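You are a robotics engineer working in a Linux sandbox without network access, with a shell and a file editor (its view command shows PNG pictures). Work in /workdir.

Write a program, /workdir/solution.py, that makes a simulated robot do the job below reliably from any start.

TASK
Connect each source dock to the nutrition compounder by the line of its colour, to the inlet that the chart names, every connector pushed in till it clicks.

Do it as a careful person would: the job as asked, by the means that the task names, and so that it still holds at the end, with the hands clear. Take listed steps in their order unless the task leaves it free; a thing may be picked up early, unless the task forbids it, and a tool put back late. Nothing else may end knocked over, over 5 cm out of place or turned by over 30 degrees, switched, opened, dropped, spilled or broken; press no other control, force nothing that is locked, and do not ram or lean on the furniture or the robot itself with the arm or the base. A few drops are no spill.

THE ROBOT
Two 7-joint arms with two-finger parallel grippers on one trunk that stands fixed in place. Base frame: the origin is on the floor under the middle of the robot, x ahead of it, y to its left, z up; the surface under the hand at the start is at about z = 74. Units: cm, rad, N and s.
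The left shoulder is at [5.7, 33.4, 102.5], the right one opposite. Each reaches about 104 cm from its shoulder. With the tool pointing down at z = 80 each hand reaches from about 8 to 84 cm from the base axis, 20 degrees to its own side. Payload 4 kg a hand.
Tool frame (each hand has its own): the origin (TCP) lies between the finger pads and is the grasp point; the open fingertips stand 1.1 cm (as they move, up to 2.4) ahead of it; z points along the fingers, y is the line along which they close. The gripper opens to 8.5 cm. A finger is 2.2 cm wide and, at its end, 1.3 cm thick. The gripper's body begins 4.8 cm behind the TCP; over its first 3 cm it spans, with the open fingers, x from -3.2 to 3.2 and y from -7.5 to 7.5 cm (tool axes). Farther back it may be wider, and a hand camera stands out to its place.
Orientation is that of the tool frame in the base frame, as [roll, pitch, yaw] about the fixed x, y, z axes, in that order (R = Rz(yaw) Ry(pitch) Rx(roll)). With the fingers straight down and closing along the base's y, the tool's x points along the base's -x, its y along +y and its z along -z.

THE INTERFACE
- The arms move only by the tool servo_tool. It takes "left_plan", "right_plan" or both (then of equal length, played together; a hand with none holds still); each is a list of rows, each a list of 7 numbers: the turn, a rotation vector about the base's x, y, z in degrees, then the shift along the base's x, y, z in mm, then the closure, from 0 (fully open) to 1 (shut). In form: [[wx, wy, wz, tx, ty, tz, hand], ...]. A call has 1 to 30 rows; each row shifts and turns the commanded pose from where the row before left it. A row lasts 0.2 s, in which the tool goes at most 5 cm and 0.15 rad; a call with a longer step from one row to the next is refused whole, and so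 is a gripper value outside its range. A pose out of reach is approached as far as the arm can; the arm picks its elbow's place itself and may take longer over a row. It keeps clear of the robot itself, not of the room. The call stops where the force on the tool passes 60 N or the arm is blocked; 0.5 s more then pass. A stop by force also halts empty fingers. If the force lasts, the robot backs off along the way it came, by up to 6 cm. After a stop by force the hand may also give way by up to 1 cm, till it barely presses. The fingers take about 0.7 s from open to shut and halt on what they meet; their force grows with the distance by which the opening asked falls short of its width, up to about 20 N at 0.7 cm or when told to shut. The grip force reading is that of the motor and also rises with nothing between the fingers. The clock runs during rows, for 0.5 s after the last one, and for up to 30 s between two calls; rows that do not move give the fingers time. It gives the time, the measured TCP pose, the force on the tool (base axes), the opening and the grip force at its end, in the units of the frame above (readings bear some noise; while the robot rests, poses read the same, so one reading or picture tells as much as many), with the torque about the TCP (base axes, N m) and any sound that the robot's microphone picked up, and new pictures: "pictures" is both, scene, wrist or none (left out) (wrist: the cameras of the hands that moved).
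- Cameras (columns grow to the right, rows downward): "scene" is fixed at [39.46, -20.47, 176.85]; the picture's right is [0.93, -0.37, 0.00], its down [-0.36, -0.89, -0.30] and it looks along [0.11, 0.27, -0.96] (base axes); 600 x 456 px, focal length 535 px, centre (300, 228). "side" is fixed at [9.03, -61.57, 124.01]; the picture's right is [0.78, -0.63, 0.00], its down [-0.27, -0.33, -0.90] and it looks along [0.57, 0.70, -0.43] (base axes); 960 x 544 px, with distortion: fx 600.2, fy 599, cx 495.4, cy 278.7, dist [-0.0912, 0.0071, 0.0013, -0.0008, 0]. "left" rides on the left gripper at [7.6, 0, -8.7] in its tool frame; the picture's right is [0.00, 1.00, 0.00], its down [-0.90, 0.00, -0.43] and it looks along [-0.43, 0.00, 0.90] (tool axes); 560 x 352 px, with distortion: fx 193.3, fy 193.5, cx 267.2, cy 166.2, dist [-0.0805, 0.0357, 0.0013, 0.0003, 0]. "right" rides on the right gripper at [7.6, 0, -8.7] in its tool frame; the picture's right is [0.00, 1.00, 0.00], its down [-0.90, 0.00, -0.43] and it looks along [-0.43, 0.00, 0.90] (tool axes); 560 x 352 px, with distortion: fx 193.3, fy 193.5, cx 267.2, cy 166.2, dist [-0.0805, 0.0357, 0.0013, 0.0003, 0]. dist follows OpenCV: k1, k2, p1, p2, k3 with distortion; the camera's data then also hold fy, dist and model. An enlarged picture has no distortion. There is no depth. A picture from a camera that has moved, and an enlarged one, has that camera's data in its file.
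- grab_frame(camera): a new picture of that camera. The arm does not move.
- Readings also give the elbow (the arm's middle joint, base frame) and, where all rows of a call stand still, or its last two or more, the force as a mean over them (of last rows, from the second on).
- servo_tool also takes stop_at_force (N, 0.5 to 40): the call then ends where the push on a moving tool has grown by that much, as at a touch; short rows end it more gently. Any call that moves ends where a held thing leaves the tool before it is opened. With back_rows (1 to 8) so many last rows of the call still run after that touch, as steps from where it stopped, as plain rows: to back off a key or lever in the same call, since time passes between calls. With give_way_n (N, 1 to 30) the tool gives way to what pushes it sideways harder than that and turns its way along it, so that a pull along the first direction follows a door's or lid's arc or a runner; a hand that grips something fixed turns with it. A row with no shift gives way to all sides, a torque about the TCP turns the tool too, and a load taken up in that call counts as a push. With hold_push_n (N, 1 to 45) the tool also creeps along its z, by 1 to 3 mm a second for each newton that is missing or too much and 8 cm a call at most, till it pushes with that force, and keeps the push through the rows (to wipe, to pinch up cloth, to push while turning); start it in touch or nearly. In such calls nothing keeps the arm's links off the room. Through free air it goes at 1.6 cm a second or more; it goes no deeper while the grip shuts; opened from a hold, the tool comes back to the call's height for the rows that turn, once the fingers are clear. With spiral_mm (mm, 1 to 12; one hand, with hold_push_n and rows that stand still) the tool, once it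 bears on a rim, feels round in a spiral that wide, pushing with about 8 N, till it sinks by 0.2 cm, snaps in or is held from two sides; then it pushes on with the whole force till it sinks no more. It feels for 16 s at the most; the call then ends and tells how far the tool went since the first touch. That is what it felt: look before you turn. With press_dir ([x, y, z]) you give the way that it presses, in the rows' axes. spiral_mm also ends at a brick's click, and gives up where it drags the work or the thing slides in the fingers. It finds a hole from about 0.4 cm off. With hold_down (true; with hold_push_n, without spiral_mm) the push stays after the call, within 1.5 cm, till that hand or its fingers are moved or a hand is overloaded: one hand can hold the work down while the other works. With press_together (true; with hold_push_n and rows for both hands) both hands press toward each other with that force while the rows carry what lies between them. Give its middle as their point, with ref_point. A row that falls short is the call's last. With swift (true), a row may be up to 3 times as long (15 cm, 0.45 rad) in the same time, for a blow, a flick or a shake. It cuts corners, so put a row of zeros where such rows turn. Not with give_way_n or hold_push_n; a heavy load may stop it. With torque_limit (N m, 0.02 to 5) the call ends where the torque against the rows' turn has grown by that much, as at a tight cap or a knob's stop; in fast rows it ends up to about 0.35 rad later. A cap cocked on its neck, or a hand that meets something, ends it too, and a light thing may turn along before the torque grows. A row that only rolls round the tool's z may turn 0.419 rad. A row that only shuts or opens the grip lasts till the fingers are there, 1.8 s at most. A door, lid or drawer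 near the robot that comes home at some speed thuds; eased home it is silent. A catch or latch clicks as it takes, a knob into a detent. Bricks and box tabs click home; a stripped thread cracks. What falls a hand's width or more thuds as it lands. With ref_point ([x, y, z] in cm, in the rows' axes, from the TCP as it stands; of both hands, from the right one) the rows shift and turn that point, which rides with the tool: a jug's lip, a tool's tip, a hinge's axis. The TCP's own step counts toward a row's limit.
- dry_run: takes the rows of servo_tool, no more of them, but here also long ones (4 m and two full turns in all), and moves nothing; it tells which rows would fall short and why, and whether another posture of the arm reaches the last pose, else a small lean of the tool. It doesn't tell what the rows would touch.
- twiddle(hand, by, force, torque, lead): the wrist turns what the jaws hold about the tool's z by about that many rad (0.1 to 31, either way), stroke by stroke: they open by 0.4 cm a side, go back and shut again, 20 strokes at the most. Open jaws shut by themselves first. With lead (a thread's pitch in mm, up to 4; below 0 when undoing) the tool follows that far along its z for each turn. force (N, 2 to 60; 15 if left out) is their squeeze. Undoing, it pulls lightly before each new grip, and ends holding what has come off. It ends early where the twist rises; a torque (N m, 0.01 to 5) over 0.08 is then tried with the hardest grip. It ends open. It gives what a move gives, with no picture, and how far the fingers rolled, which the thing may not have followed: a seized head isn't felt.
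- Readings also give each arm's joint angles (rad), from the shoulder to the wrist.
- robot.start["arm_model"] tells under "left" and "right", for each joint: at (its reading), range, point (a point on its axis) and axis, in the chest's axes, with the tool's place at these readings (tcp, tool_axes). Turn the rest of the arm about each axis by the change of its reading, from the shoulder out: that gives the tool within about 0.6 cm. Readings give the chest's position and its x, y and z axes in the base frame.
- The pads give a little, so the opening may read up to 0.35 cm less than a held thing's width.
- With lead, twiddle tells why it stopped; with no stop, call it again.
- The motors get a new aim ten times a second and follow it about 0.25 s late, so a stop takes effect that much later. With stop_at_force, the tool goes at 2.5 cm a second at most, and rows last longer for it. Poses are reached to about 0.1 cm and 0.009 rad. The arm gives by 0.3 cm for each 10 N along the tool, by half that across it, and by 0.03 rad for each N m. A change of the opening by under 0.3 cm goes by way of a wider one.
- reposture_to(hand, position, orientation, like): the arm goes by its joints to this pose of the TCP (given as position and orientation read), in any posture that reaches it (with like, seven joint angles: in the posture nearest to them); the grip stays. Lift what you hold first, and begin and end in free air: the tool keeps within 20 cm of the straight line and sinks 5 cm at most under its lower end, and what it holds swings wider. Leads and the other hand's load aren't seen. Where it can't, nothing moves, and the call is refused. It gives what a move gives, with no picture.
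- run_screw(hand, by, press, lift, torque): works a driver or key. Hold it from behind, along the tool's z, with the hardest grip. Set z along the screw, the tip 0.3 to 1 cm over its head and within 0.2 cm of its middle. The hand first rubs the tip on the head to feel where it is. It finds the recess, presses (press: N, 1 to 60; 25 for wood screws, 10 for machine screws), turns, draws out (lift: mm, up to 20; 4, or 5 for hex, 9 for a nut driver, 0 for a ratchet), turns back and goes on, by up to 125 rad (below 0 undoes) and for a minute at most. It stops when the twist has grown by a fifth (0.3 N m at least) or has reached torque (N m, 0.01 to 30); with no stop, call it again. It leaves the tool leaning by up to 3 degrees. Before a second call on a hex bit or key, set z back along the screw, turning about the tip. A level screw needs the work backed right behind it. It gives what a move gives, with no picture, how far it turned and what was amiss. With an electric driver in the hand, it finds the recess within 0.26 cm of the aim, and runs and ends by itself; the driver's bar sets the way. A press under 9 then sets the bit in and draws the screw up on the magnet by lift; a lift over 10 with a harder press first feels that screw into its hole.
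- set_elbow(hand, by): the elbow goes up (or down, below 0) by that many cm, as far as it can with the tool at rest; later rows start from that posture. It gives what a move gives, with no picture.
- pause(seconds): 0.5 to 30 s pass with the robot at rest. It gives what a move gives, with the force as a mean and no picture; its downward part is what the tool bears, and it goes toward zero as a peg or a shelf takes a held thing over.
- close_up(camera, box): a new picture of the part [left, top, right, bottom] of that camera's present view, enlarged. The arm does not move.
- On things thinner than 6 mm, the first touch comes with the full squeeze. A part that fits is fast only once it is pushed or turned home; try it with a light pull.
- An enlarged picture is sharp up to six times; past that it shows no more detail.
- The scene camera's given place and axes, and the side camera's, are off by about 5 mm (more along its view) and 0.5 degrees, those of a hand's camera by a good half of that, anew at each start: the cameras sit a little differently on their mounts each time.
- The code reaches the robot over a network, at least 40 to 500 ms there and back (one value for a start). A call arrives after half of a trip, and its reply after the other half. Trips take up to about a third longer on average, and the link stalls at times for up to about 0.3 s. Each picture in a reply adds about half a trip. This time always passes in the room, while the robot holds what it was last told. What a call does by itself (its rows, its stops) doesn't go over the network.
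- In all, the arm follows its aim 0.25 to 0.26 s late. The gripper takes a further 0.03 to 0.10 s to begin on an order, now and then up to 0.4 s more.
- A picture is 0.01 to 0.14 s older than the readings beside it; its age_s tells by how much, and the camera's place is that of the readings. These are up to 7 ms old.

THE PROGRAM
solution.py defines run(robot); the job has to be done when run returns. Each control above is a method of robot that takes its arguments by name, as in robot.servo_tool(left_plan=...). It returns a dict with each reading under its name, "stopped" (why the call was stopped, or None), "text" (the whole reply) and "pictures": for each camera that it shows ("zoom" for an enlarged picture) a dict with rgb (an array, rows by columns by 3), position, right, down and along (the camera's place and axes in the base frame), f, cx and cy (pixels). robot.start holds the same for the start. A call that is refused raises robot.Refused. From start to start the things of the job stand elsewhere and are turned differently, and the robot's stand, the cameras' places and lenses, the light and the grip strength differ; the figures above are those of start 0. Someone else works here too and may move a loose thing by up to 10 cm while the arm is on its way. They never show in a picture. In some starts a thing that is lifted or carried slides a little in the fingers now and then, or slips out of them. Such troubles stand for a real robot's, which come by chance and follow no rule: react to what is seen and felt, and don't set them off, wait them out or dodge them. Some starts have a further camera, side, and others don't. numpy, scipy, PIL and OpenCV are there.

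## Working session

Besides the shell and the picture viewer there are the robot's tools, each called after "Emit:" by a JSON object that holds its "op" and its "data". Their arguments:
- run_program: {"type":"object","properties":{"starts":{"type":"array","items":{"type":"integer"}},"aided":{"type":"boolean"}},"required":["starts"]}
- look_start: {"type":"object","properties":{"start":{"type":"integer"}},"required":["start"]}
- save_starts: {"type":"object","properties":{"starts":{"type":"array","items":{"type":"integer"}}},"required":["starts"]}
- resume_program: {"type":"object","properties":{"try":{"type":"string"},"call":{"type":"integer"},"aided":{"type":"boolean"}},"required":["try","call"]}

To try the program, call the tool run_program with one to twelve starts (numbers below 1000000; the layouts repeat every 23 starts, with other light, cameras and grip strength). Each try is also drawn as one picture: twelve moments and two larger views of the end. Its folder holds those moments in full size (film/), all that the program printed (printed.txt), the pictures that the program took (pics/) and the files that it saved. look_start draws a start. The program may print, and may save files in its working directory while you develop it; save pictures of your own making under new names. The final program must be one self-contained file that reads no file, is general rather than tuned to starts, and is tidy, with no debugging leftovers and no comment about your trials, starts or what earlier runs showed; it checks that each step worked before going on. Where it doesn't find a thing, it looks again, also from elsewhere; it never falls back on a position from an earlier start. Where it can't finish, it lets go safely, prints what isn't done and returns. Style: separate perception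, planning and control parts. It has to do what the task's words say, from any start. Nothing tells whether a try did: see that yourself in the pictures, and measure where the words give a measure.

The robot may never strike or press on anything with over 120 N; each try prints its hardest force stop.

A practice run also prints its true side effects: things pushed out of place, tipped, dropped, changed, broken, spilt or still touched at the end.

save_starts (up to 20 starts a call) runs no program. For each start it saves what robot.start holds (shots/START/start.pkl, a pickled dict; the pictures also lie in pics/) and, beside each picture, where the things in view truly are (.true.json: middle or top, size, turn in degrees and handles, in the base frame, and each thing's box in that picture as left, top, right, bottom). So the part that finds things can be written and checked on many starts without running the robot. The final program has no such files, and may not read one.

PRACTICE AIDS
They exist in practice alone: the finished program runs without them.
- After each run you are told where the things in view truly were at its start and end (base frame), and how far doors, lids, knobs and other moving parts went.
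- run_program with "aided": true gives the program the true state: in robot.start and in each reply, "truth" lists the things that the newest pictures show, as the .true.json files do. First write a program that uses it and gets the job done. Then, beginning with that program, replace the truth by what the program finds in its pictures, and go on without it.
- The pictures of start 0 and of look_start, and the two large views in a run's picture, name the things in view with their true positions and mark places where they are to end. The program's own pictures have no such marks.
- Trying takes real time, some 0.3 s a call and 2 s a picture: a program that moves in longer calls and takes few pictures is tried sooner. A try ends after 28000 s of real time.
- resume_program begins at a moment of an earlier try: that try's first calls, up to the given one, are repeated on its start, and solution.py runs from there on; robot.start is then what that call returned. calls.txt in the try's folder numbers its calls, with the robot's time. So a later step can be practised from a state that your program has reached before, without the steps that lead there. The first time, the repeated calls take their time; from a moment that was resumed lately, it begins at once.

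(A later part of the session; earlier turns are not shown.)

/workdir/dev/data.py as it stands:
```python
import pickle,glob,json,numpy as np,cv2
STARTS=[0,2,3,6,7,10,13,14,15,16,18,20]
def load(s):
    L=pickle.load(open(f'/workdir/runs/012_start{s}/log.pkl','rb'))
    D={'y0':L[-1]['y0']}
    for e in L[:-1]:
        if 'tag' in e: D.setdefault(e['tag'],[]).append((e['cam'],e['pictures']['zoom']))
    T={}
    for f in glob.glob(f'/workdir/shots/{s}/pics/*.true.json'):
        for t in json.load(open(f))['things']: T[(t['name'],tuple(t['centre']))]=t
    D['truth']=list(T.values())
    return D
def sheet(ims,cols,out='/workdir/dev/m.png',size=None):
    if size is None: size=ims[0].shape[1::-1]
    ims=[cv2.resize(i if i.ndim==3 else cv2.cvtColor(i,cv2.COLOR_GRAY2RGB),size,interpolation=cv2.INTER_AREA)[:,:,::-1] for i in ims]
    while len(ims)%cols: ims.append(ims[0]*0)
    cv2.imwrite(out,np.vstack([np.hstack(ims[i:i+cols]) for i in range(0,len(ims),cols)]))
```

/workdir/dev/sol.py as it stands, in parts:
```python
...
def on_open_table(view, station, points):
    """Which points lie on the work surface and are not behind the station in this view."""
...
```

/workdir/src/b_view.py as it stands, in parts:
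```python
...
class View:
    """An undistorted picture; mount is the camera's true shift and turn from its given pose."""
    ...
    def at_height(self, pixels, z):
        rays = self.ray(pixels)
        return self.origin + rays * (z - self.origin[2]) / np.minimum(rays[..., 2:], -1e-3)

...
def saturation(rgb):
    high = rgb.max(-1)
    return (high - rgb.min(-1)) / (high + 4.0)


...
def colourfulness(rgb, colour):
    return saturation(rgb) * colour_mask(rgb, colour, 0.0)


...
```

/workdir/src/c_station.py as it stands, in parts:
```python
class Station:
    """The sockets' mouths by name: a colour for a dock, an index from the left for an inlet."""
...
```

View /workdir/dev/m.png

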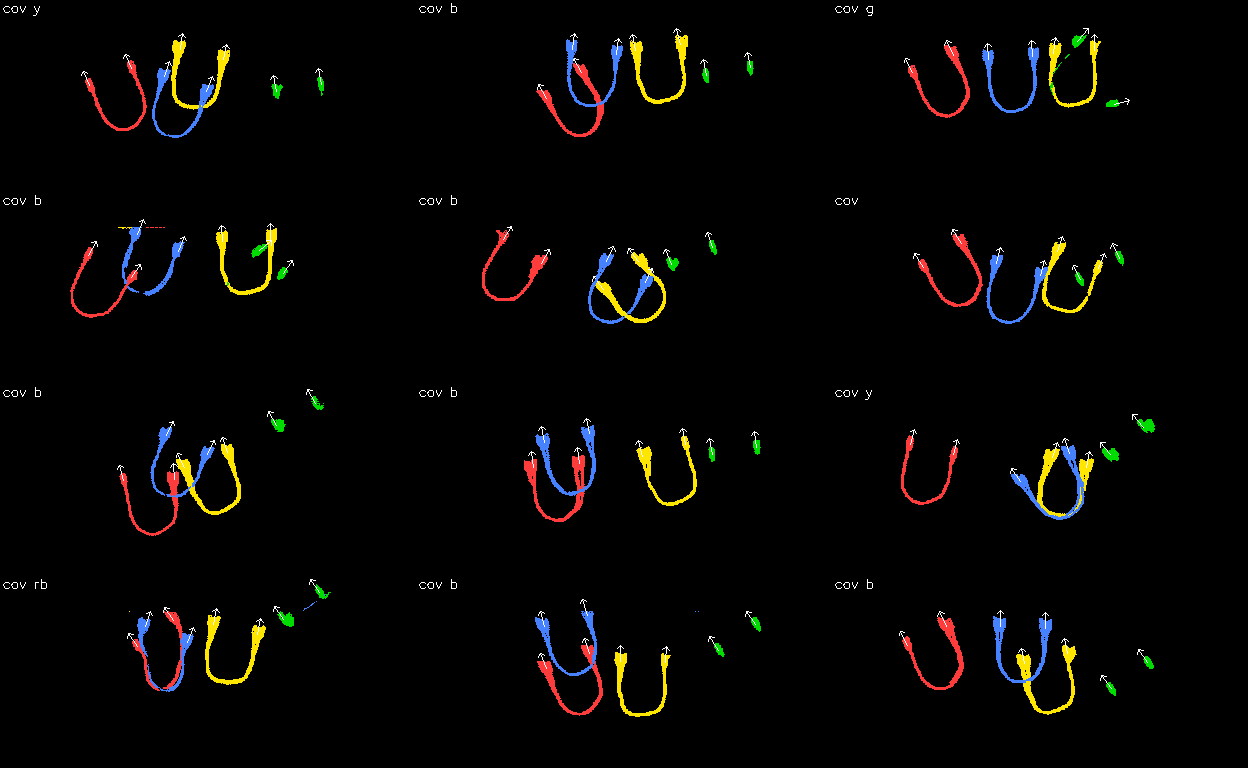

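```bash
cd /workdir/dev; cat > t7.py <<'EOF'
from data import *; from sol import *
np.set_printoptions(precision=2,suppress=True,linewidth=170)
for s in STARTS:
    D=load(s); so,m=pickle.load(open(f'cal{s}.pkl','rb')); st=Station(so); o=[]
    for h,p in (D['survey'][0],D['survey'][3]):
        v=View(p,h,m[h]); px=np.stack(np.meshgrid(np.arange(560),np.arange(350)),-1); P=v.at_height(px,74.3); ok=on_open_table(v,st,P)&(P[...,0]<68)&(np.abs(P[...,1]-D['y0'])<62)
        S=saturation(v.rgb); H=cv2.cvtColor(v.rgb,cv2.COLOR_RGB2HSV)[...,0]; far=ndimage.distance_transform_edt(S<.13)>8
        r=[np.percentile(S[ok&far],99.9)]
        for c in HUES:
            C=colourfulness(v.rgb,c); ridge=ok&(C>.1)&((C==ndimage.maximum_filter(C,(1,7)))|(C==ndimage.maximum_filter(C,(7,1))))
            r+=[f"{c[0]}:{np.percentile(C[ridge],15):.2f}/{np.median(C[ridge]):.2f}/h{np.median(H[ridge]):.0f}" if ridge.sum()>30 else c[0]+':-']
        o.append('%.2f '%r[0]+' '.join(r[1:]))
    print(s,' | '.join(o))
EOF
python3 t7.py
```

```text
0 0.04 r:0.37/0.38/h4 y:0.41/0.46/h43 g:0.41/0.46/h131 b:0.26/0.30/h217 | 0.04 r:- y:0.43/0.46/h43 g:0.18/0.21/h125 b:0.28/0.30/h218
2 0.04 r:0.37/0.40/h4 y:0.42/0.48/h43 g:- b:0.25/0.30/h218 | 0.04 r:0.40/0.43/h4 y:0.39/0.42/h43 g:0.19/0.21/h127 b:0.27/0.30/h218
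3 0.03 r:0.37/0.38/h4 y:0.25/0.46/h43 g:0.21/0.22/h119 b:0.25/0.29/h217 | 0.04 r:0.37/0.43/h4 y:0.40/0.43/h42 g:0.18/0.20/h123 b:0.28/0.30/h217
6 0.04 r:0.34/0.37/h4 y:0.35/0.45/h44 g:0.19/0.21/h124 b:0.24/0.27/h218 | 0.04 r:- y:0.40/0.42/h43 g:0.17/0.19/h123 b:0.27/0.29/h217
7 0.04 r:0.35/0.37/h4 y:0.39/0.44/h42 g:0.36/0.45/h130 b:0.26/0.30/h217 | 0.04 r:0.38/0.58/h4 y:0.42/0.45/h42 g:0.18/0.20/h124 b:0.24/0.29/h218
10 0.04 r:0.37/0.39/h4 y:0.42/0.47/h43 g:- b:0.25/0.30/h217 | 0.04 r:0.37/0.40/h4 y:0.41/0.44/h42 g:0.18/0.19/h122 b:0.26/0.30/h217
13 0.04 r:0.29/0.36/h5 y:0.35/0.45/h45 g:0.20/0.21/h120 b:0.24/0.28/h217 | 0.04 r:0.40/0.47/h4 y:0.38/0.44/h45 g:0.17/0.18/h127 b:0.25/0.28/h218
14 0.04 r:0.38/0.41/h4 y:0.48/0.59/h43 g:- b:0.26/0.31/h217 | 0.04 r:0.41/0.43/h4 y:0.42/0.46/h41 g:0.19/0.20/h123 b:0.27/0.31/h217
15 0.04 r:0.35/0.37/h4 y:0.34/0.46/h43 g:0.21/0.35/h128 b:0.27/0.31/h217 | 0.04 r:- y:0.41/0.47/h42 g:0.17/0.19/h123 b:0.25/0.30/h217
16 0.04 r:0.35/0.38/h4 y:0.37/0.47/h44 g:0.21/0.23/h120 b:0.23/0.27/h219 | 0.04 r:0.20/0.37/h5 y:0.32/0.38/h50 g:0.15/0.17/h127 b:0.27/0.30/h218
18 0.04 r:0.37/0.41/h4 y:0.43/0.49/h43 g:- b:0.25/0.29/h218 | 0.04 r:0.39/0.43/h4 y:0.44/0.47/h42 g:0.18/0.19/h124 b:0.28/0.31/h218
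20 0.04 r:0.37/0.39/h4 y:0.46/0.49/h43 g:- b:0.25/0.31/h217 | 0.04 r:0.36/0.42/h4 y:0.43/0.47/h42 g:0.19/0.21/h123 b:0.26/0.29/h217
```

```bash
cd /workdir; ls src dev runs; cat src/a_head.py src/b_view.py
```

```text
dev:
__pycache__
build.sh
cal0.pkl
cal10.pkl
cal13.pkl
cal14.pkl
cal15.pkl
cal16.pkl
cal18.pkl
cal2.pkl
cal20.pkl
cal3.pkl
cal6.pkl
cal7.pkl
data.py
k2.py
kin.py
m.png
m2.png
mont.py
outline.py
sheet.py
sheet0.png
sheet1.png
sheet2.png
sheet3.png
sight.pkl
sol.py
t1.py
t2.py
t3.py
t4.py
t5.py
t6.py
t7.py
table.py
tri.py
truths.py
xlib.py
xlib2.py
xlib3.py

runs:
003_start0
004_start0
005_start0
005_start1
006_start0
007_start0
008_start0
009_start0
010_start13
010_start19
011_start13
011_start19
012_start0
012_start10
012_start13
012_start14
012_start15
012_start16
012_start18
012_start2
012_start20
012_start3
012_start6
012_start7

src:
a_head.py
b_view.py
c_station.py
d_lines.py
"""Connects each source dock to the nutrition compounder by the line of its colour.

The hand cameras measure the sockets and read the chart. Each line is then laid out in a lane of
its own and plugged in, inlet end first. Lengths are in cm, forces in N, named angles in degrees.
"""
from dataclasses import dataclass, field
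from functools import cached_property
from itertools import permutations, product

import cv2
import numpy as np
from scipy import ndimage
from scipy.optimize import least_squares
from scipy.spatial import cKDTree
from scipy.spatial.transform import Rotation

# ---------------------------------------------------------------------------------------------
# The equipment
# ---------------------------------------------------------------------------------------------

HUES = {"red": (340, 20), "yellow": (32, 68), "green": (100, 162), "blue": (198, 240)}
SIDES = {"left": 1, "right": -1}
UP = np.array([0.0, 0.0, 1.0])
CIRCLE = np.array([(np.cos(a), np.sin(a)) for a in np.radians(np.arange(0, 360, 10))])

SOCKET_LENGTH = 1.5
SOCKET = ([(0.0, 1.07), (SOCKET_LENGTH, 1.07)],)
SOCKET_HEIGHT = 5.0                    # of its axis over the table
DOCK_SIZE = 7.0
BOTTLE_TOP = 21.0                      # over the table
TUBE_RADIUS = 0.25
BODY_RADIUS = 0.75
BODY_LENGTH = 2.7
# A connector's convex parts as (place along the axis, radius), from the shoulder that seats.
CONNECTOR = ([(0.0, 0.75), (-2.4, 0.75), (-2.95, 0.45)], [(-2.9, 0.42), (-3.65, 0.38)])
TIP_LENGTH = 1.2

CAMERA_IN_TOOL = np.array([7.6, 0.0, -8.7])
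PAD_HALF_WIDTH = 1.1
PAD_REACH = 2.35                       # of the nearly shut fingertips beyond the TCP
FINGER_THICKNESS = 1.3
STROKE = 8.5


def unit(v):
    return v / np.linalg.norm(v, axis=-1, keepdims=True)


def heading_vector(yaw, pitch=0.0):
    yaw, pitch = np.radians([yaw, pitch])
    return np.array([np.cos(yaw) * np.cos(pitch), np.sin(yaw) * np.cos(pitch), np.sin(pitch)])


def heading_of(v):
    return float(np.degrees(np.arctan2(v[1], v[0])))


def wrap(angle):
    return (angle + 180.0) % 360.0 - 180.0


def tool_axes(tilt, yaw=0.0, roll=0.0):
    """Axes of a tool that points down, leant forward by tilt, rolled sideways and turned by yaw."""
    turn = Rotation.from_euler("ZXY", [yaw, roll, -tilt], degrees=True)
    return turn.as_matrix() @ np.diag([-1.0, 1.0, -1.0])


# ---------------------------------------------------------------------------------------------
# Perception
# ---------------------------------------------------------------------------------------------

class View:
    """An undistorted picture; mount is the camera's true shift and turn from its given pose."""

    def __init__(self, picture, hand, mount=np.zeros(6)):
        self.picture, self.hand = picture, hand
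        given = np.array([picture["right"], picture["down"], picture["along"]])
        self.origin = np.asarray(picture["position"]) + mount[:3] @ given
        self.axes = Rotation.from_rotvec(mount[3:]).as_matrix() @ given
        self.focal = picture["f"]
        self.centre = np.array([picture["cx"], picture["cy"]]) - 0.5

    @cached_property
    def rgb(self):
        """The picture, balanced so that its greyish parts are grey."""
        rgb = cv2.GaussianBlur(self.picture["rgb"].astype(np.float32), (0, 0), 0.7)
        high, low = rgb.max(2), rgb.min(2)
        grey = rgb[(high - low < 0.35 * high) & (low > 25) & (high < 250)]
        if len(grey) < 100:
            return rgb
        gain = np.median(grey.mean(1, keepdims=True) / grey, axis=0)
        return np.minimum(rgb * gain, 255 * gain.min()).astype(np.float32)

    def project(self, points):
        local = (points - self.origin) @ self.axes.T
        return self.centre + self.focal * local[..., :2] / np.maximum(local[..., 2:], 1e-3)

    def ray(self, pixels):
        return unit((pixels - self.centre) / self.focal @ self.axes[:2] + self.axes[2])

    def at_height(self, pixels, z):
        rays = self.ray(pixels)
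        return self.origin + rays * (z - self.origin[2]) / np.minimum(rays[..., 2:], -1e-3)

    def pixels_per_cm(self, points):
        return self.focal / ((points - self.origin) @ self.axes[2])

    def sample(self, points):
        """The colours seen at a grid of points; black where they are out of view."""
        pixels = self.project(points).astype(np.float32)
        return cv2.remap(self.rgb, pixels[..., 0], pixels[..., 1], cv2.INTER_LINEAR)


class Plane:
    """A raster of cells on a plane, spanning +-half_size along its two axes."""

    def __init__(self, middle, across, down, half_size, cells_per_cm):
        self.scale = cells_per_cm
        self.steps = np.array([across, down]) / cells_per_cm
        self.corner = middle - half_size[0] * across - half_size[1] * down
        columns, rows = (np.arange(round(2 * half * cells_per_cm) + 1) for half in half_size)
        self.points = self.point(np.stack(np.meshgrid(columns, rows), axis=-1))

    def point(self, cell):
        return self.corner + cell @ self.steps


def saturation(rgb):
    high = rgb.max(-1)
    return (high - rgb.min(-1)) / (high + 4.0)


def colour_mask(rgb, colour, least_saturation):
    low, high = HUES[colour]
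    hue = cv2.cvtColor(rgb, cv2.COLOR_RGB2HSV)[..., 0]
    return ((hue - low) % 360 < (high - low) % 360) & (saturation(rgb) > least_saturation)


def colourfulness(rgb, colour):
    return saturation(rgb) * colour_mask(rgb, colour, 0.0)


def thick_parts(mask, radius):
    """What remains of a mask where a disc of this radius (in cells) fits into it."""
    core = ndimage.distance_transform_edt(mask) > radius
    return ndimage.distance_transform_edt(~core) <= radius if core.any() else core


def blobs(mask, least_area=1):
    """The connected parts of a mask, largest first, each as an array of (column, row)."""
    labels, _ = ndimage.label(mask)
    parts = [np.argwhere(labels[box] == i + 1)[:, ::-1] + [box[1].start, box[0].start]
             for i, box in enumerate(ndimage.find_objects(labels))]
    return sorted((part for part in parts if len(part) >= least_area), key=len, reverse=True)


def long_axis(points):
    return np.linalg.svd(points - points.mean(0), full_matrices=False)[2][0]


def triangulate(origins, rays):
    """The point nearest to some rays, and its largest distance from them."""
    normal = [np.eye(3) - np.outer(ray, ray) for ray in rays]
    point = np.linalg.lstsq(sum(normal), sum(n @ o for n, o in zip(normal, origins)), rcond=None)[0]
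    return point, max(np.linalg.norm(n @ (point - o)) for n, o in zip(normal, origins))


def silhouettes(view, parts, origin, axis):
    """The outline of each convex part of a turned solid, as corners and outward side normals."""
    side = unit(np.array([axis[1], -axis[0], 0.0]))
    ring = CIRCLE @ np.array([side, unit(UP - axis[2] * axis)])
    outlines = []
    for part in parts:
        pixels = view.project(np.vstack([origin + s * axis + r * ring for s, r in part]))
        corners = pixels[cv2.convexHull(pixels.astype(np.float32), returnPoints=False)[:, 0]]
        outlines.append((corners, unit(np.roll(corners, -1, 0) - corners)[:, ::-1] * [1, -1]))
    return outlines


def distance_outside(outlines, pixels):
    return np.min([(pixels @ normals.T - (corners * normals).sum(1)).max(1)
                   for corners, normals in outlines], axis=0)


def find_edges(image, outlines, reach):
    """Where the image falls most steeply across the outlines, and by how much."""
    steps = np.arange(-reach - 4, reach + 4, 0.25)
    paths = []
    for corners, normals in outlines:
        loop = np.vstack([corners, corners[0]])
        run = np.append(0, np.cumsum(np.linalg.norm(np.diff(loop, axis=0), axis=1)))
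        at = np.linspace(0, run[-1], 60, endpoint=False)
        points = np.column_stack([np.interp(at, run, values) for values in loop.T])
        across = normals[np.searchsorted(run, at, "right") - 1]
        free = distance_outside(outlines, points) > -0.1
        paths.append(points[free, None] + across[free, None] * steps[:, None])
    paths = np.vstack(paths)
    profiles = ndimage.map_coordinates(image, [paths[..., 1], paths[..., 0]], order=1, mode="nearest")
    falls = -ndimage.gaussian_filter1d(profiles, 4.0, order=1) * (np.abs(steps) <= reach)
    best = np.arange(len(falls)), (falls * (1 - 0.5 * (steps / reach) ** 2)).argmax(1)
    return paths[best], falls[best]


def fit_solid(view, image, parts, place, spread, reaches):
    """Fits a solid that is bright in the image. place(x) gives its origin and axis, where x is
    expected within about spread of zero. Returns x and the share of the outline that is met."""
    spread = np.asarray(spread)
    x = np.zeros(len(spread))
    pixels_per_cm = view.pixels_per_cm(place(x)[0])
    for reach in reaches:
        edges, falls = find_edges(image, silhouettes(view, parts, *place(x)), reach * pixels_per_cm)
        weights = np.clip(falls / (0.5 * np.percentile(falls, 75) + 1e-9), 0, 1)
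        slack = max(0.7, 0.25 * reach * pixels_per_cm)

        def misses(x):
            return distance_outside(silhouettes(view, parts, *place(x)), edges) / slack

        x = least_squares(lambda x: np.append(weights * np.arctan(misses(x)), x / spread),
                          x, x_scale=spread, max_nfev=12, ftol=1e-3).x
    return x, np.mean((np.abs(misses(x)) < 2) & (weights > 0.3))
```

```bash
cd /workdir; cat src/c_station.py
```

```text
class Station:
    """The sockets' mouths by name: a colour for a dock, an index from the left for an inlet."""

    def __init__(self, sockets):
        self.sockets = sockets
        mouths = np.array(list(sockets.values()))
        self.middle = mouths.mean(0)
        row = np.append(long_axis(mouths[:, :2]), 0.0)
        self.left = row * np.sign(row[1])
        self.inward = np.cross(self.left, UP)
        self.yaw = heading_of(self.inward)
        self.table = self.middle[2] - SOCKET_HEIGHT
        self.half_width = np.abs(self.locate(mouths)[:, 1]).max() + DOCK_SIZE / 2

    def point(self, inward, left, height):
        """The point that lies so far from the middle of the row of sockets, and over the table."""
        return self.middle + inward * self.inward + left * self.left + (height - SOCKET_HEIGHT) * UP

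    def locate(self, points):
        """The inverse of point."""
        axes = np.array([self.inward, self.left, UP])
        return (points - self.middle) @ axes.T + SOCKET_HEIGHT * UP

    def lateral(self, name):
        return self.locate(self.sockets[name])[1]

    def front(self, cells_per_cm):
        """An upright raster through the mouths of the sockets."""
        return Plane(self.middle, -self.left, -UP, (36.0, 6.0), cells_per_cm)


def find_docks(views):
    """A rough station from the four coloured docks, or None."""
    middles = {}
    for colour in HUES:
        sights = []
        for view in views:
            found = blobs(thick_parts(colour_mask(view.rgb, colour, 0.4), view.focal / 55))
            if found:
                sights.append((view.origin, view.ray(found[0].mean(0))))
        if len(sights) < 2:
            return None
        middles[colour], miss = triangulate(*zip(*sights))
        if miss > 2.5:
            return None
    docks = Station(middles)
    if np.abs(docks.locate(np.array(list(middles.values())))[:, ::2] - [0, SOCKET_HEIGHT]).max() > 3:
        return None
    shift = -docks.inward * (DOCK_SIZE / 2 + SOCKET_LENGTH) + UP * (SOCKET_HEIGHT - DOCK_SIZE / 2)
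    return Station({colour: middle + shift for colour, middle in middles.items()})


def find_sockets(view, station):
    """Pixels of the sockets' mouths by name; inlets only if the view shows them all."""
    front = station.front(8)
    white = view.rgb.min(2)
    flat = view.sample(front.points).min(2)
    response = (ndimage.gaussian_filter(flat, 0.7 * front.scale)
                - ndimage.gaussian_filter(flat, 1.3 * front.scale))
    peaks = (response == ndimage.maximum_filter(response, 2 * front.scale)) & (response > 3)
    peaks &= np.abs(front.points[..., 2] - station.middle[2]) < 2.5
    circle = CIRCLE @ np.array([station.left, UP])
    found, inlets = {}, []
    for peak in front.points[peaks]:
        inside, outside = view.sample(peak + circle * [[[0.7]], [[1.7]]]).min(2)
        if np.percentile(outside, 60) > 0.75 * np.median(inside):
            continue

        def place(x):
            middle = peak + x[0] * station.left + x[1] * UP
            return middle - station.inward * SOCKET_LENGTH / 2, station.inward

        x, met = fit_solid(view, np.sqrt(white), SOCKET, place, [0.5, 0.5], (0.6, 0.3, 0.15))
        mouth = place(x)[0]
        bore, rim, around = view.sample(mouth + circle * [[[0.25]], [[0.8]], [[1.4]]])
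        if met < 0.7 or rim.min() < 0.6 * np.median(rim) or bore.min() > 0.8 * np.median(rim):
            continue
        colours = [name for name in HUES if colour_mask(around[None], name, 0.4).mean() > 0.4]
        if colours:
            found[colours[0]] = view.project(mouth)
        else:
            inlets.append((-station.locate(mouth)[1], view.project(mouth)))
    inlets.sort(key=lambda inlet: inlet[0])
    if len(inlets) == len(HUES) and np.ptp(np.diff([place for place, _ in inlets])) < 0.8:
        found.update(enumerate(pixel for _, pixel in inlets))
    return found


def measure_station(views, rough):
    """Adjusts the sockets and both camera mounts to all views; (station, mounts) or None."""
    sightings = [(view, find_sockets(view, rough)) for view in views]
    sightings = [(view, seen) for view, seen in sightings if seen]
    names = [*HUES, *range(len(HUES))]
    guess = []
    for name in names:
        sights = [(view.origin, view.ray(seen[name])) for view, seen in sightings if name in seen]
        if len(sights) < 3:
            return None
        guess.append(triangulate(*zip(*sights))[0])
    if any(sum(view.hand == hand for view, _ in sightings) < 4 for hand in SIDES):
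        return None
    spread = np.tile([0.25, 0.25, 0.45, 0.005, 0.005, 0.005], len(SIDES))

    def unpack(x):
        mounts = dict(zip(SIDES, (x[:len(spread)] * spread).reshape(-1, 6)))
        return dict(zip(names, x[len(spread):].reshape(-1, 3))), mounts

    def errors(x):
        mouths, mounts = unpack(x)
        misses = [0.4 * x[:len(spread)]]
        for view, seen in sightings:
            mounted = View(view.picture, view.hand, mounts[view.hand])
            pixels = mounted.project(np.array([mouths[name] for name in seen]))
            misses.append((pixels - list(seen.values())).ravel())
        return np.concatenate(misses)

    fit = least_squares(errors, np.append(0 * spread, guess), loss="soft_l1", f_scale=0.3)
    if np.median(np.abs(fit.fun)) > 1.0:
        return None
    mouths, mounts = unpack(fit.x)
    return Station(mouths), mounts


def glyph_shape(ink, cells):
    """A glyph resampled so that its size and slant don't matter, as a unit vector."""
    middle, spread = cells.mean(0), np.cov(cells.T)
    slant = spread[0, 1] / spread[1, 1]
    across, down = np.meshgrid(*[np.linspace(-2.2, 2.2, 22)] * 2)
    rows = down * np.sqrt(spread[1, 1])
    columns = across * np.sqrt(spread[0, 0] - slant * spread[0, 1]) + slant * rows
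    shape = ndimage.map_coordinates(ink, [rows + middle[1], columns + middle[0]], order=1).ravel()
    return unit(shape - shape.mean())


def inlet_numerals(views, station):
    """The shape of the light numeral over each inlet, or None."""
    shapes = []
    for index in range(len(HUES)):
        middle = station.sockets[index] + SOCKET_LENGTH * station.inward + 2.75 * UP
        view = max(views, key=lambda view: unit(middle - view.origin) @ station.inward)
        ink = view.sample(Plane(middle, -station.left, -UP, (1.6, 1.45), 16).points).min(2)
        found = blobs(ink > np.percentile(ink, [10, 95]).mean(), 100)
        if not found:
            return None
        shapes.append(glyph_shape(ndimage.gaussian_filter(ink, 2.0), found[0]))
    return np.array(shapes)


def chart_labels(view, station):
    """An upright picture of what is behind the station, the cells of the chart's labels in it
    by colour (four blobs alike, one under the other) and the chart's middle; or None."""
    behind = Plane(station.point(22, 0, 17), -station.left, -UP, (32, 20), 16)
    rgb = view.sample(behind.points)
    options = [blobs(ndimage.binary_fill_holes(colour_mask(rgb, colour, 0.3)), 300)[:4]
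               for colour in HUES]

    def unlikeness(labels):
        middles = np.array([cells.mean(0) for cells in labels])
        length = np.mean([np.ptp(cells[:, 0]) for cells in labels])
        return np.ptp(middles[:, 0]) / length + np.ptp(np.log([len(cells) for cells in labels]))

    best = min(product(*options), key=unlikeness, default=None)
    if best is None or unlikeness(best) > 0.9:
        return None
    middle = np.mean([cells[cells[:, 0].argmax()] for cells in best], axis=0)
    return rgb, dict(zip(HUES, best)), behind.point(middle)


def row_numeral(rgb, label):
    """The shape of the dark glyph that follows the first word to the right of a label, or None."""
    along = long_axis(label.astype(float))
    along *= np.sign(along[0])
    down = np.array([-along[1], along[0]])
    offsets = label - label.mean(0)
    height, end = np.ptp(offsets @ down), (offsets @ along).max()
    columns, rows = np.meshgrid(np.arange(200) / 40, np.arange(-22, 23) / 40)
    cells = label.mean(0) + (end + height * columns[..., None]) * along + height * rows[..., None] * down
    strip = cv2.remap(rgb.max(2), cells.astype(np.float32), None, cv2.INTER_LINEAR)
    ink = np.median(strip[:, :120]) - strip
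    glyphs = [glyph for glyph in blobs(ink > 0.5 * np.percentile(ink[:, :120], 98))
              if 15 < np.ptp(glyph[:, 1]) < 36]
    glyphs.sort(key=lambda glyph: glyph[:, 0].min())
    for before, glyph in zip(glyphs, glyphs[1:]):
        size, start = np.ptp(glyph[:, 1]), glyph[:, 0].min()
        if start - before[:, 0].max() > 0.3 * size and start - glyphs[0][:, 0].min() > 2.5 * size:
            return glyph_shape(ink, glyph)
    return None


def read_chart(view, station, numerals):
    """The inlet that the chart names for each colour, by matching numerals; or None."""
    chart = chart_labels(view, station)
    if chart is None:
        return None
    rgb, labels, _ = chart
    shapes = [row_numeral(rgb, label) for label in labels.values()]
    if any(shape is None for shape in shapes):
        return None
    likeness = np.array(shapes) @ numerals.T
    rows = range(len(labels))
    best, second = sorted(permutations(rows), key=lambda order: -likeness[rows, order].sum())[:2]
    if likeness[rows, best].min() < 0.65 or (likeness[rows, best] - likeness[rows, second]).sum() < 0.1:
        return None
    return dict(zip(labels, best))
```

```bash
cd /workdir; cat src/d_lines.py; cat dev/t6.py dev/data.py dev/xlib3.py dev/build.sh
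```

```text
@dataclass
class Connector:
    shoulder: np.ndarray
    axis: np.ndarray
    score: float = 0.0

    @property
    def middle(self):
        return self.shoulder - BODY_LENGTH / 2 * self.axis


@dataclass
class Line:
    """What is seen of a line: its points, taken to lie on the table, and its loose connectors."""
    points: np.ndarray
    connectors: list
    covered: bool


def on_open_table(view, station, points):
    """Which points lie on the work surface and are not behind the station in this view."""
    where, eye = station.locate(points), station.locate(view.origin)
    share = (SOCKET_LENGTH - eye[0]) / np.maximum(where[..., 0] - eye[0], 1e-3)
    passing = (eye[1] + share * (where[..., 1] - eye[1])) * np.sign(where[..., 1])
    beside = np.minimum(passing, np.abs(where[..., 1])) > station.half_width + 0.6
    within = (np.abs(where[..., 1]) < 70) & (where[..., 0] > -52) & (where[..., 0] < 20)
    return within & ((where[..., 0] < SOCKET_LENGTH - 0.5) | beside)


def guess_connector(view, image, middle):
    """The lying connector near a point that best explains the colours around it."""
    probes = np.array([(s, t, 1 / 6) for s in (-0.9, 0, 0.9) for t in (-0.5, 0.5)]
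                      + [(s, t, -1 / 10) for s in (-0.9, 0, 0.9) for t in (-1.15, 1.15)]
                      + [(2.7, t, -1 / 6) for t in (-0.3, 0, 0.3)]
                      + [(s, 0, 1 / 6) for s in (-2.0, -2.6, -3.2)]
                      + [(-2.9, t, -1 / 10) for t in (-0.8, 0.8)])
    axes = CIRCLE @ np.eye(3)[:2]
    across = unit(np.cross(axes, middle - view.origin))
    shifts = np.linspace(-0.9, 0.9, 7)
    along = (shifts[:, None] + probes[:, 0])[:, None, :, None] * axes[:, None]
    pixels = view.project(middle + along + probes[:, 1, None] * across[:, None])
    scores = ndimage.map_coordinates(image, [pixels[..., 1], pixels[..., 0]], order=1) @ probes[:, 2]
    shift, turn = np.unravel_index(scores.argmax(), scores.shape)
    return Connector(middle + (shifts[shift] + BODY_LENGTH / 2) * axes[turn], axes[turn], scores.max())


def fit_lying(view, image, guess):
    def place(x):
        axis = heading_vector(heading_of(guess.axis) + x[2])
        return guess.middle + [x[0], x[1], 0] + BODY_LENGTH / 2 * axis, axis

    x, met = fit_solid(view, image, CONNECTOR, place, [0.4, 0.4, 15], (0.5, 0.25, 0.12))
    return Connector(*place(x), guess.score * met)


def find_connectors(view, station, colour, mask):
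    """The connectors of a colour that lie on the table in a view."""
    image = colourfulness(view.rgb, colour)
    thickness = ndimage.gaussian_filter(ndimage.distance_transform_edt(mask), 1.0)
    pixels = np.argwhere(mask & (thickness == ndimage.maximum_filter(thickness, 5)))[:, ::-1]
    middles = view.at_height(pixels, station.table + BODY_RADIUS)
    radii = thickness[pixels[:, 1], pixels[:, 0]] / view.pixels_per_cm(middles)
    plugs = view.project(np.array(list(station.sockets.values())) - BODY_LENGTH / 2 * station.inward)
    free = cKDTree(plugs).query(pixels)[0] > 2.0 * view.pixels_per_cm(middles)
    middles = middles[free & (radii > 0.5) & (radii < 1.6) & on_open_table(view, station, middles)]
    guesses = [guess_connector(view, mask.astype(float), middle) for middle in middles]
    return [fit_lying(view, image, guess) for guess in distinct(guesses) if guess.score > 0.9]


def distinct(connectors):
    """The best of each group of sightings of the same connector."""
    kept = []
    for connector in sorted(connectors, key=lambda connector: -connector.score):
        if all(np.linalg.norm(connector.middle - other.middle) > 1.4 for other in kept):
            kept.append(connector)
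    return kept


def count_cuts(mask, others):
    """How often a line is cut in two by other lines lying across it."""
    joined, _ = ndimage.label(ndimage.binary_dilation(mask | others, iterations=2))
    homes = [joined[piece[0, 1], piece[0, 0]] for piece in blobs(ndimage.binary_dilation(mask), 30)]
    return len(homes) - len(set(homes))


def find_lines(views, station):
    """The lines by colour, as some views show them."""
    sightings = {colour: [] for colour in HUES}
    for view in views:
        masks, points = {}, {}
        for colour in HUES:
            mask = colour_mask(view.rgb, colour, 0.22) & (view.rgb.max(2) > 30)
            pixels = np.vstack([np.empty((0, 2), int), *blobs(mask, 12)])
            seen = view.at_height(pixels, station.table + TUBE_RADIUS)
            keep = on_open_table(view, station, seen)
            masks[colour] = np.zeros_like(mask)
            masks[colour][pixels[keep, 1], pixels[keep, 0]] = True
            points[colour] = seen[keep]
        everything = np.any(list(masks.values()), axis=0)
        for colour, mask in masks.items():
            cells = np.unique(np.round(points[colour] * 5), axis=0) / 5
            sightings[colour].append(Line(cells, find_connectors(view, station, colour, mask),
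                                          count_cuts(mask, everything) > 0))
    lines = {}
    for colour, parts in sightings.items():
        fullest = max(parts, key=lambda part: len(np.unique(np.round(part.points / 2), axis=0)))
        connectors = distinct([one for part in parts for one in part.connectors if one.score > 0.5])
        lines[colour] = Line(np.vstack([part.points for part in parts]), connectors[:2], fullest.covered)
    return lines


from data import *; from sol import *; import time
np.set_printoptions(precision=2,suppress=True,linewidth=170)
ims=[]; COL={'red':(255,60,60),'yellow':(255,230,0),'green':(0,220,0),'blue':(70,130,255)}
def draw(L,st,k=3.2):
    im=np.zeros((int(60*k),int(130*k),3),'u1'); f=lambda P:((np.array([65,12])-st.locate(P)[...,1::-1])*k).round().astype(int)
    for c,l in L.items():
        for u in f(l.points): cv2.circle(im,tuple(map(int,u)),0,COL[c],-1)
        for n in l.connectors: cv2.arrowedLine(im,tuple(map(int,f(n.middle))),tuple(map(int,f(n.middle+5*n.axis))),(255,255,255),1,tipLength=.3)
    cv2.putText(im,'cov '+''.join(c[0] for c,l in L.items() if l.covered),(2,12),0,.45,(255,255,255)); return im
if __name__=='__main__':
  for s in STARTS:
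    D=load(s); so,m=pickle.load(open(f'cal{s}.pkl','rb')); st=Station(so); t=time.time()
    L=find_lines([View(p,h,m[h]) for h,p in D['survey']],st); o=[]
    for c,l in L.items():
        T=[t_ for t_ in D['truth'] if t_['name']==c+' connector']
        for n in l.connectors:
            ctr=n.shoulder-.95*n.axis; x=min(T,key=lambda t:np.linalg.norm(t['centre']-ctr)); e=ctr-x['centre']
            o.append(f"{c[0]}{np.hypot(*e[:2]):.1f}/{wrap(heading_of(n.axis)-x['yaw']-90):.0f}/{n.score:.1f}")
    print(s,'%.1fs'%(time.time()-t),len(o),' '.join(o)); ims.append(draw(L,st))
  sheet(ims,3)
import pickle,glob,json,numpy as np,cv2
STARTS=[0,2,3,6,7,10,13,14,15,16,18,20]
def load(s):
    L=pickle.load(open(f'/workdir/runs/012_start{s}/log.pkl','rb'))
    D={'y0':L[-1]['y0']}
    for e in L[:-1]:
        if 'tag' in e: D.setdefault(e['tag'],[]).append((e['cam'],e['pictures']['zoom']))
    T={}
    for f in glob.glob(f'/workdir/shots/{s}/pics/*.true.json'):
        for t in json.load(open(f))['things']: T[(t['name'],tuple(t['centre']))]=t
    D['truth']=list(T.values())
    return D
def sheet(ims,cols,out='/workdir/dev/m.png',size=None):
    if size is None: size=ims[0].shape[1::-1]
    ims=[cv2.resize(i if i.ndim==3 else cv2.cvtColor(i,cv2.COLOR_GRAY2RGB),size,interpolation=cv2.INTER_AREA)[:,:,::-1] for i in ims]
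    while len(ims)%cols: ims.append(ims[0]*0)
    cv2.imwrite(out,np.vstack([np.hstack(ims[i:i+cols]) for i in range(0,len(ims),cols)]))
from xlib import *
NOM=[-0.26,0.8,-0.8,1.7,1.0,1.1,1.3]
CAM=np.array([7.6,0,-8.7])
np.set_printoptions(precision=2,suppress=True,linewidth=170)
class M(R):
    def step(s,h,d,w=(0,0,0),n=1,still=0,**kw):
        d=np.array(d,float); w=np.array(w,float)
        rows=[[*np.degrees(w/n),*(d*10/n),s.grip[h]]]*n+[[0,0,0,0,0,0,s.grip[h]]]*still
        s.last=s.r.servo_tool(**{h+'_plan':[list(map(float,r)) for r in rows]},**kw)
        if s.last.get('heard'): print('  HEARD',s.last['heard'],s.last['time'])
        return s.last
    def err(s,h,p,O):
        p1,R1=s.pose(h); return p1-p, Rot.from_matrix(R1@O.T).as_rotvec()
    def go(s,h,p,O,grip=None,step=4,**kw):
        if grip is not None: s.grip[h]=grip
        d,w=s.err(h,p,O)
        n=int(max(1,np.ceil(np.linalg.norm(d)/step),np.ceil(np.linalg.norm(w)/.12)))
        o=s.step(h,-d,-w,min(n,30),**kw)
        d,w=s.err(h,p,O)
        if not o['stopped'] and (np.linalg.norm(d)>.6 or np.linalg.norm(w)>.04): print('  SHORT',h,np.array(p),d,w,o[h+'_joint angles'],repr(o['text'][:150]))
        return o
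    def repo(s,h,p,O):
        t=s.last['time']
        try: s.last=s.r.reposture_to(hand=h,position=list(map(float,p)),orientation=list(map(float,Rot.from_matrix(O).as_euler('xyz'))),like=NOM)
        except s.r.Refused as e: print('REFUSED',h,p,e); return False
        print('repo',h,np.array(p),'dt %.1f'%(s.last['time']-t),*s.err(h,p,O),s.last[h+'_joint angles'],s.last['stopped'])
        return True
    def T(s,col,show=True):
        t=s.r.grab_frame(camera='scene')['truth']
        if show: print('   T',[(x['name'][0]+x['name'][-4:-2],x['centre'],round(x.get('yaw',-90)+90),x.get('tilt')) for x in t if x['name'].startswith(col) and 'bott' not in x['name']])
        return [x for x in t if x['name']==col+' connector']
    def tag(s,name): s.log[-1]['tag']=name
    def box(s,h,b,name):
        z=s.r.close_up(camera=h,box=b); z['cam']=h; z['tag']=name; z['reading']={k:v for k,v in s.last.items() if k!='pictures'}; s.log.append(z)
cd /workdir; cat src/[a-z]_*.py > dev/sol.py
```

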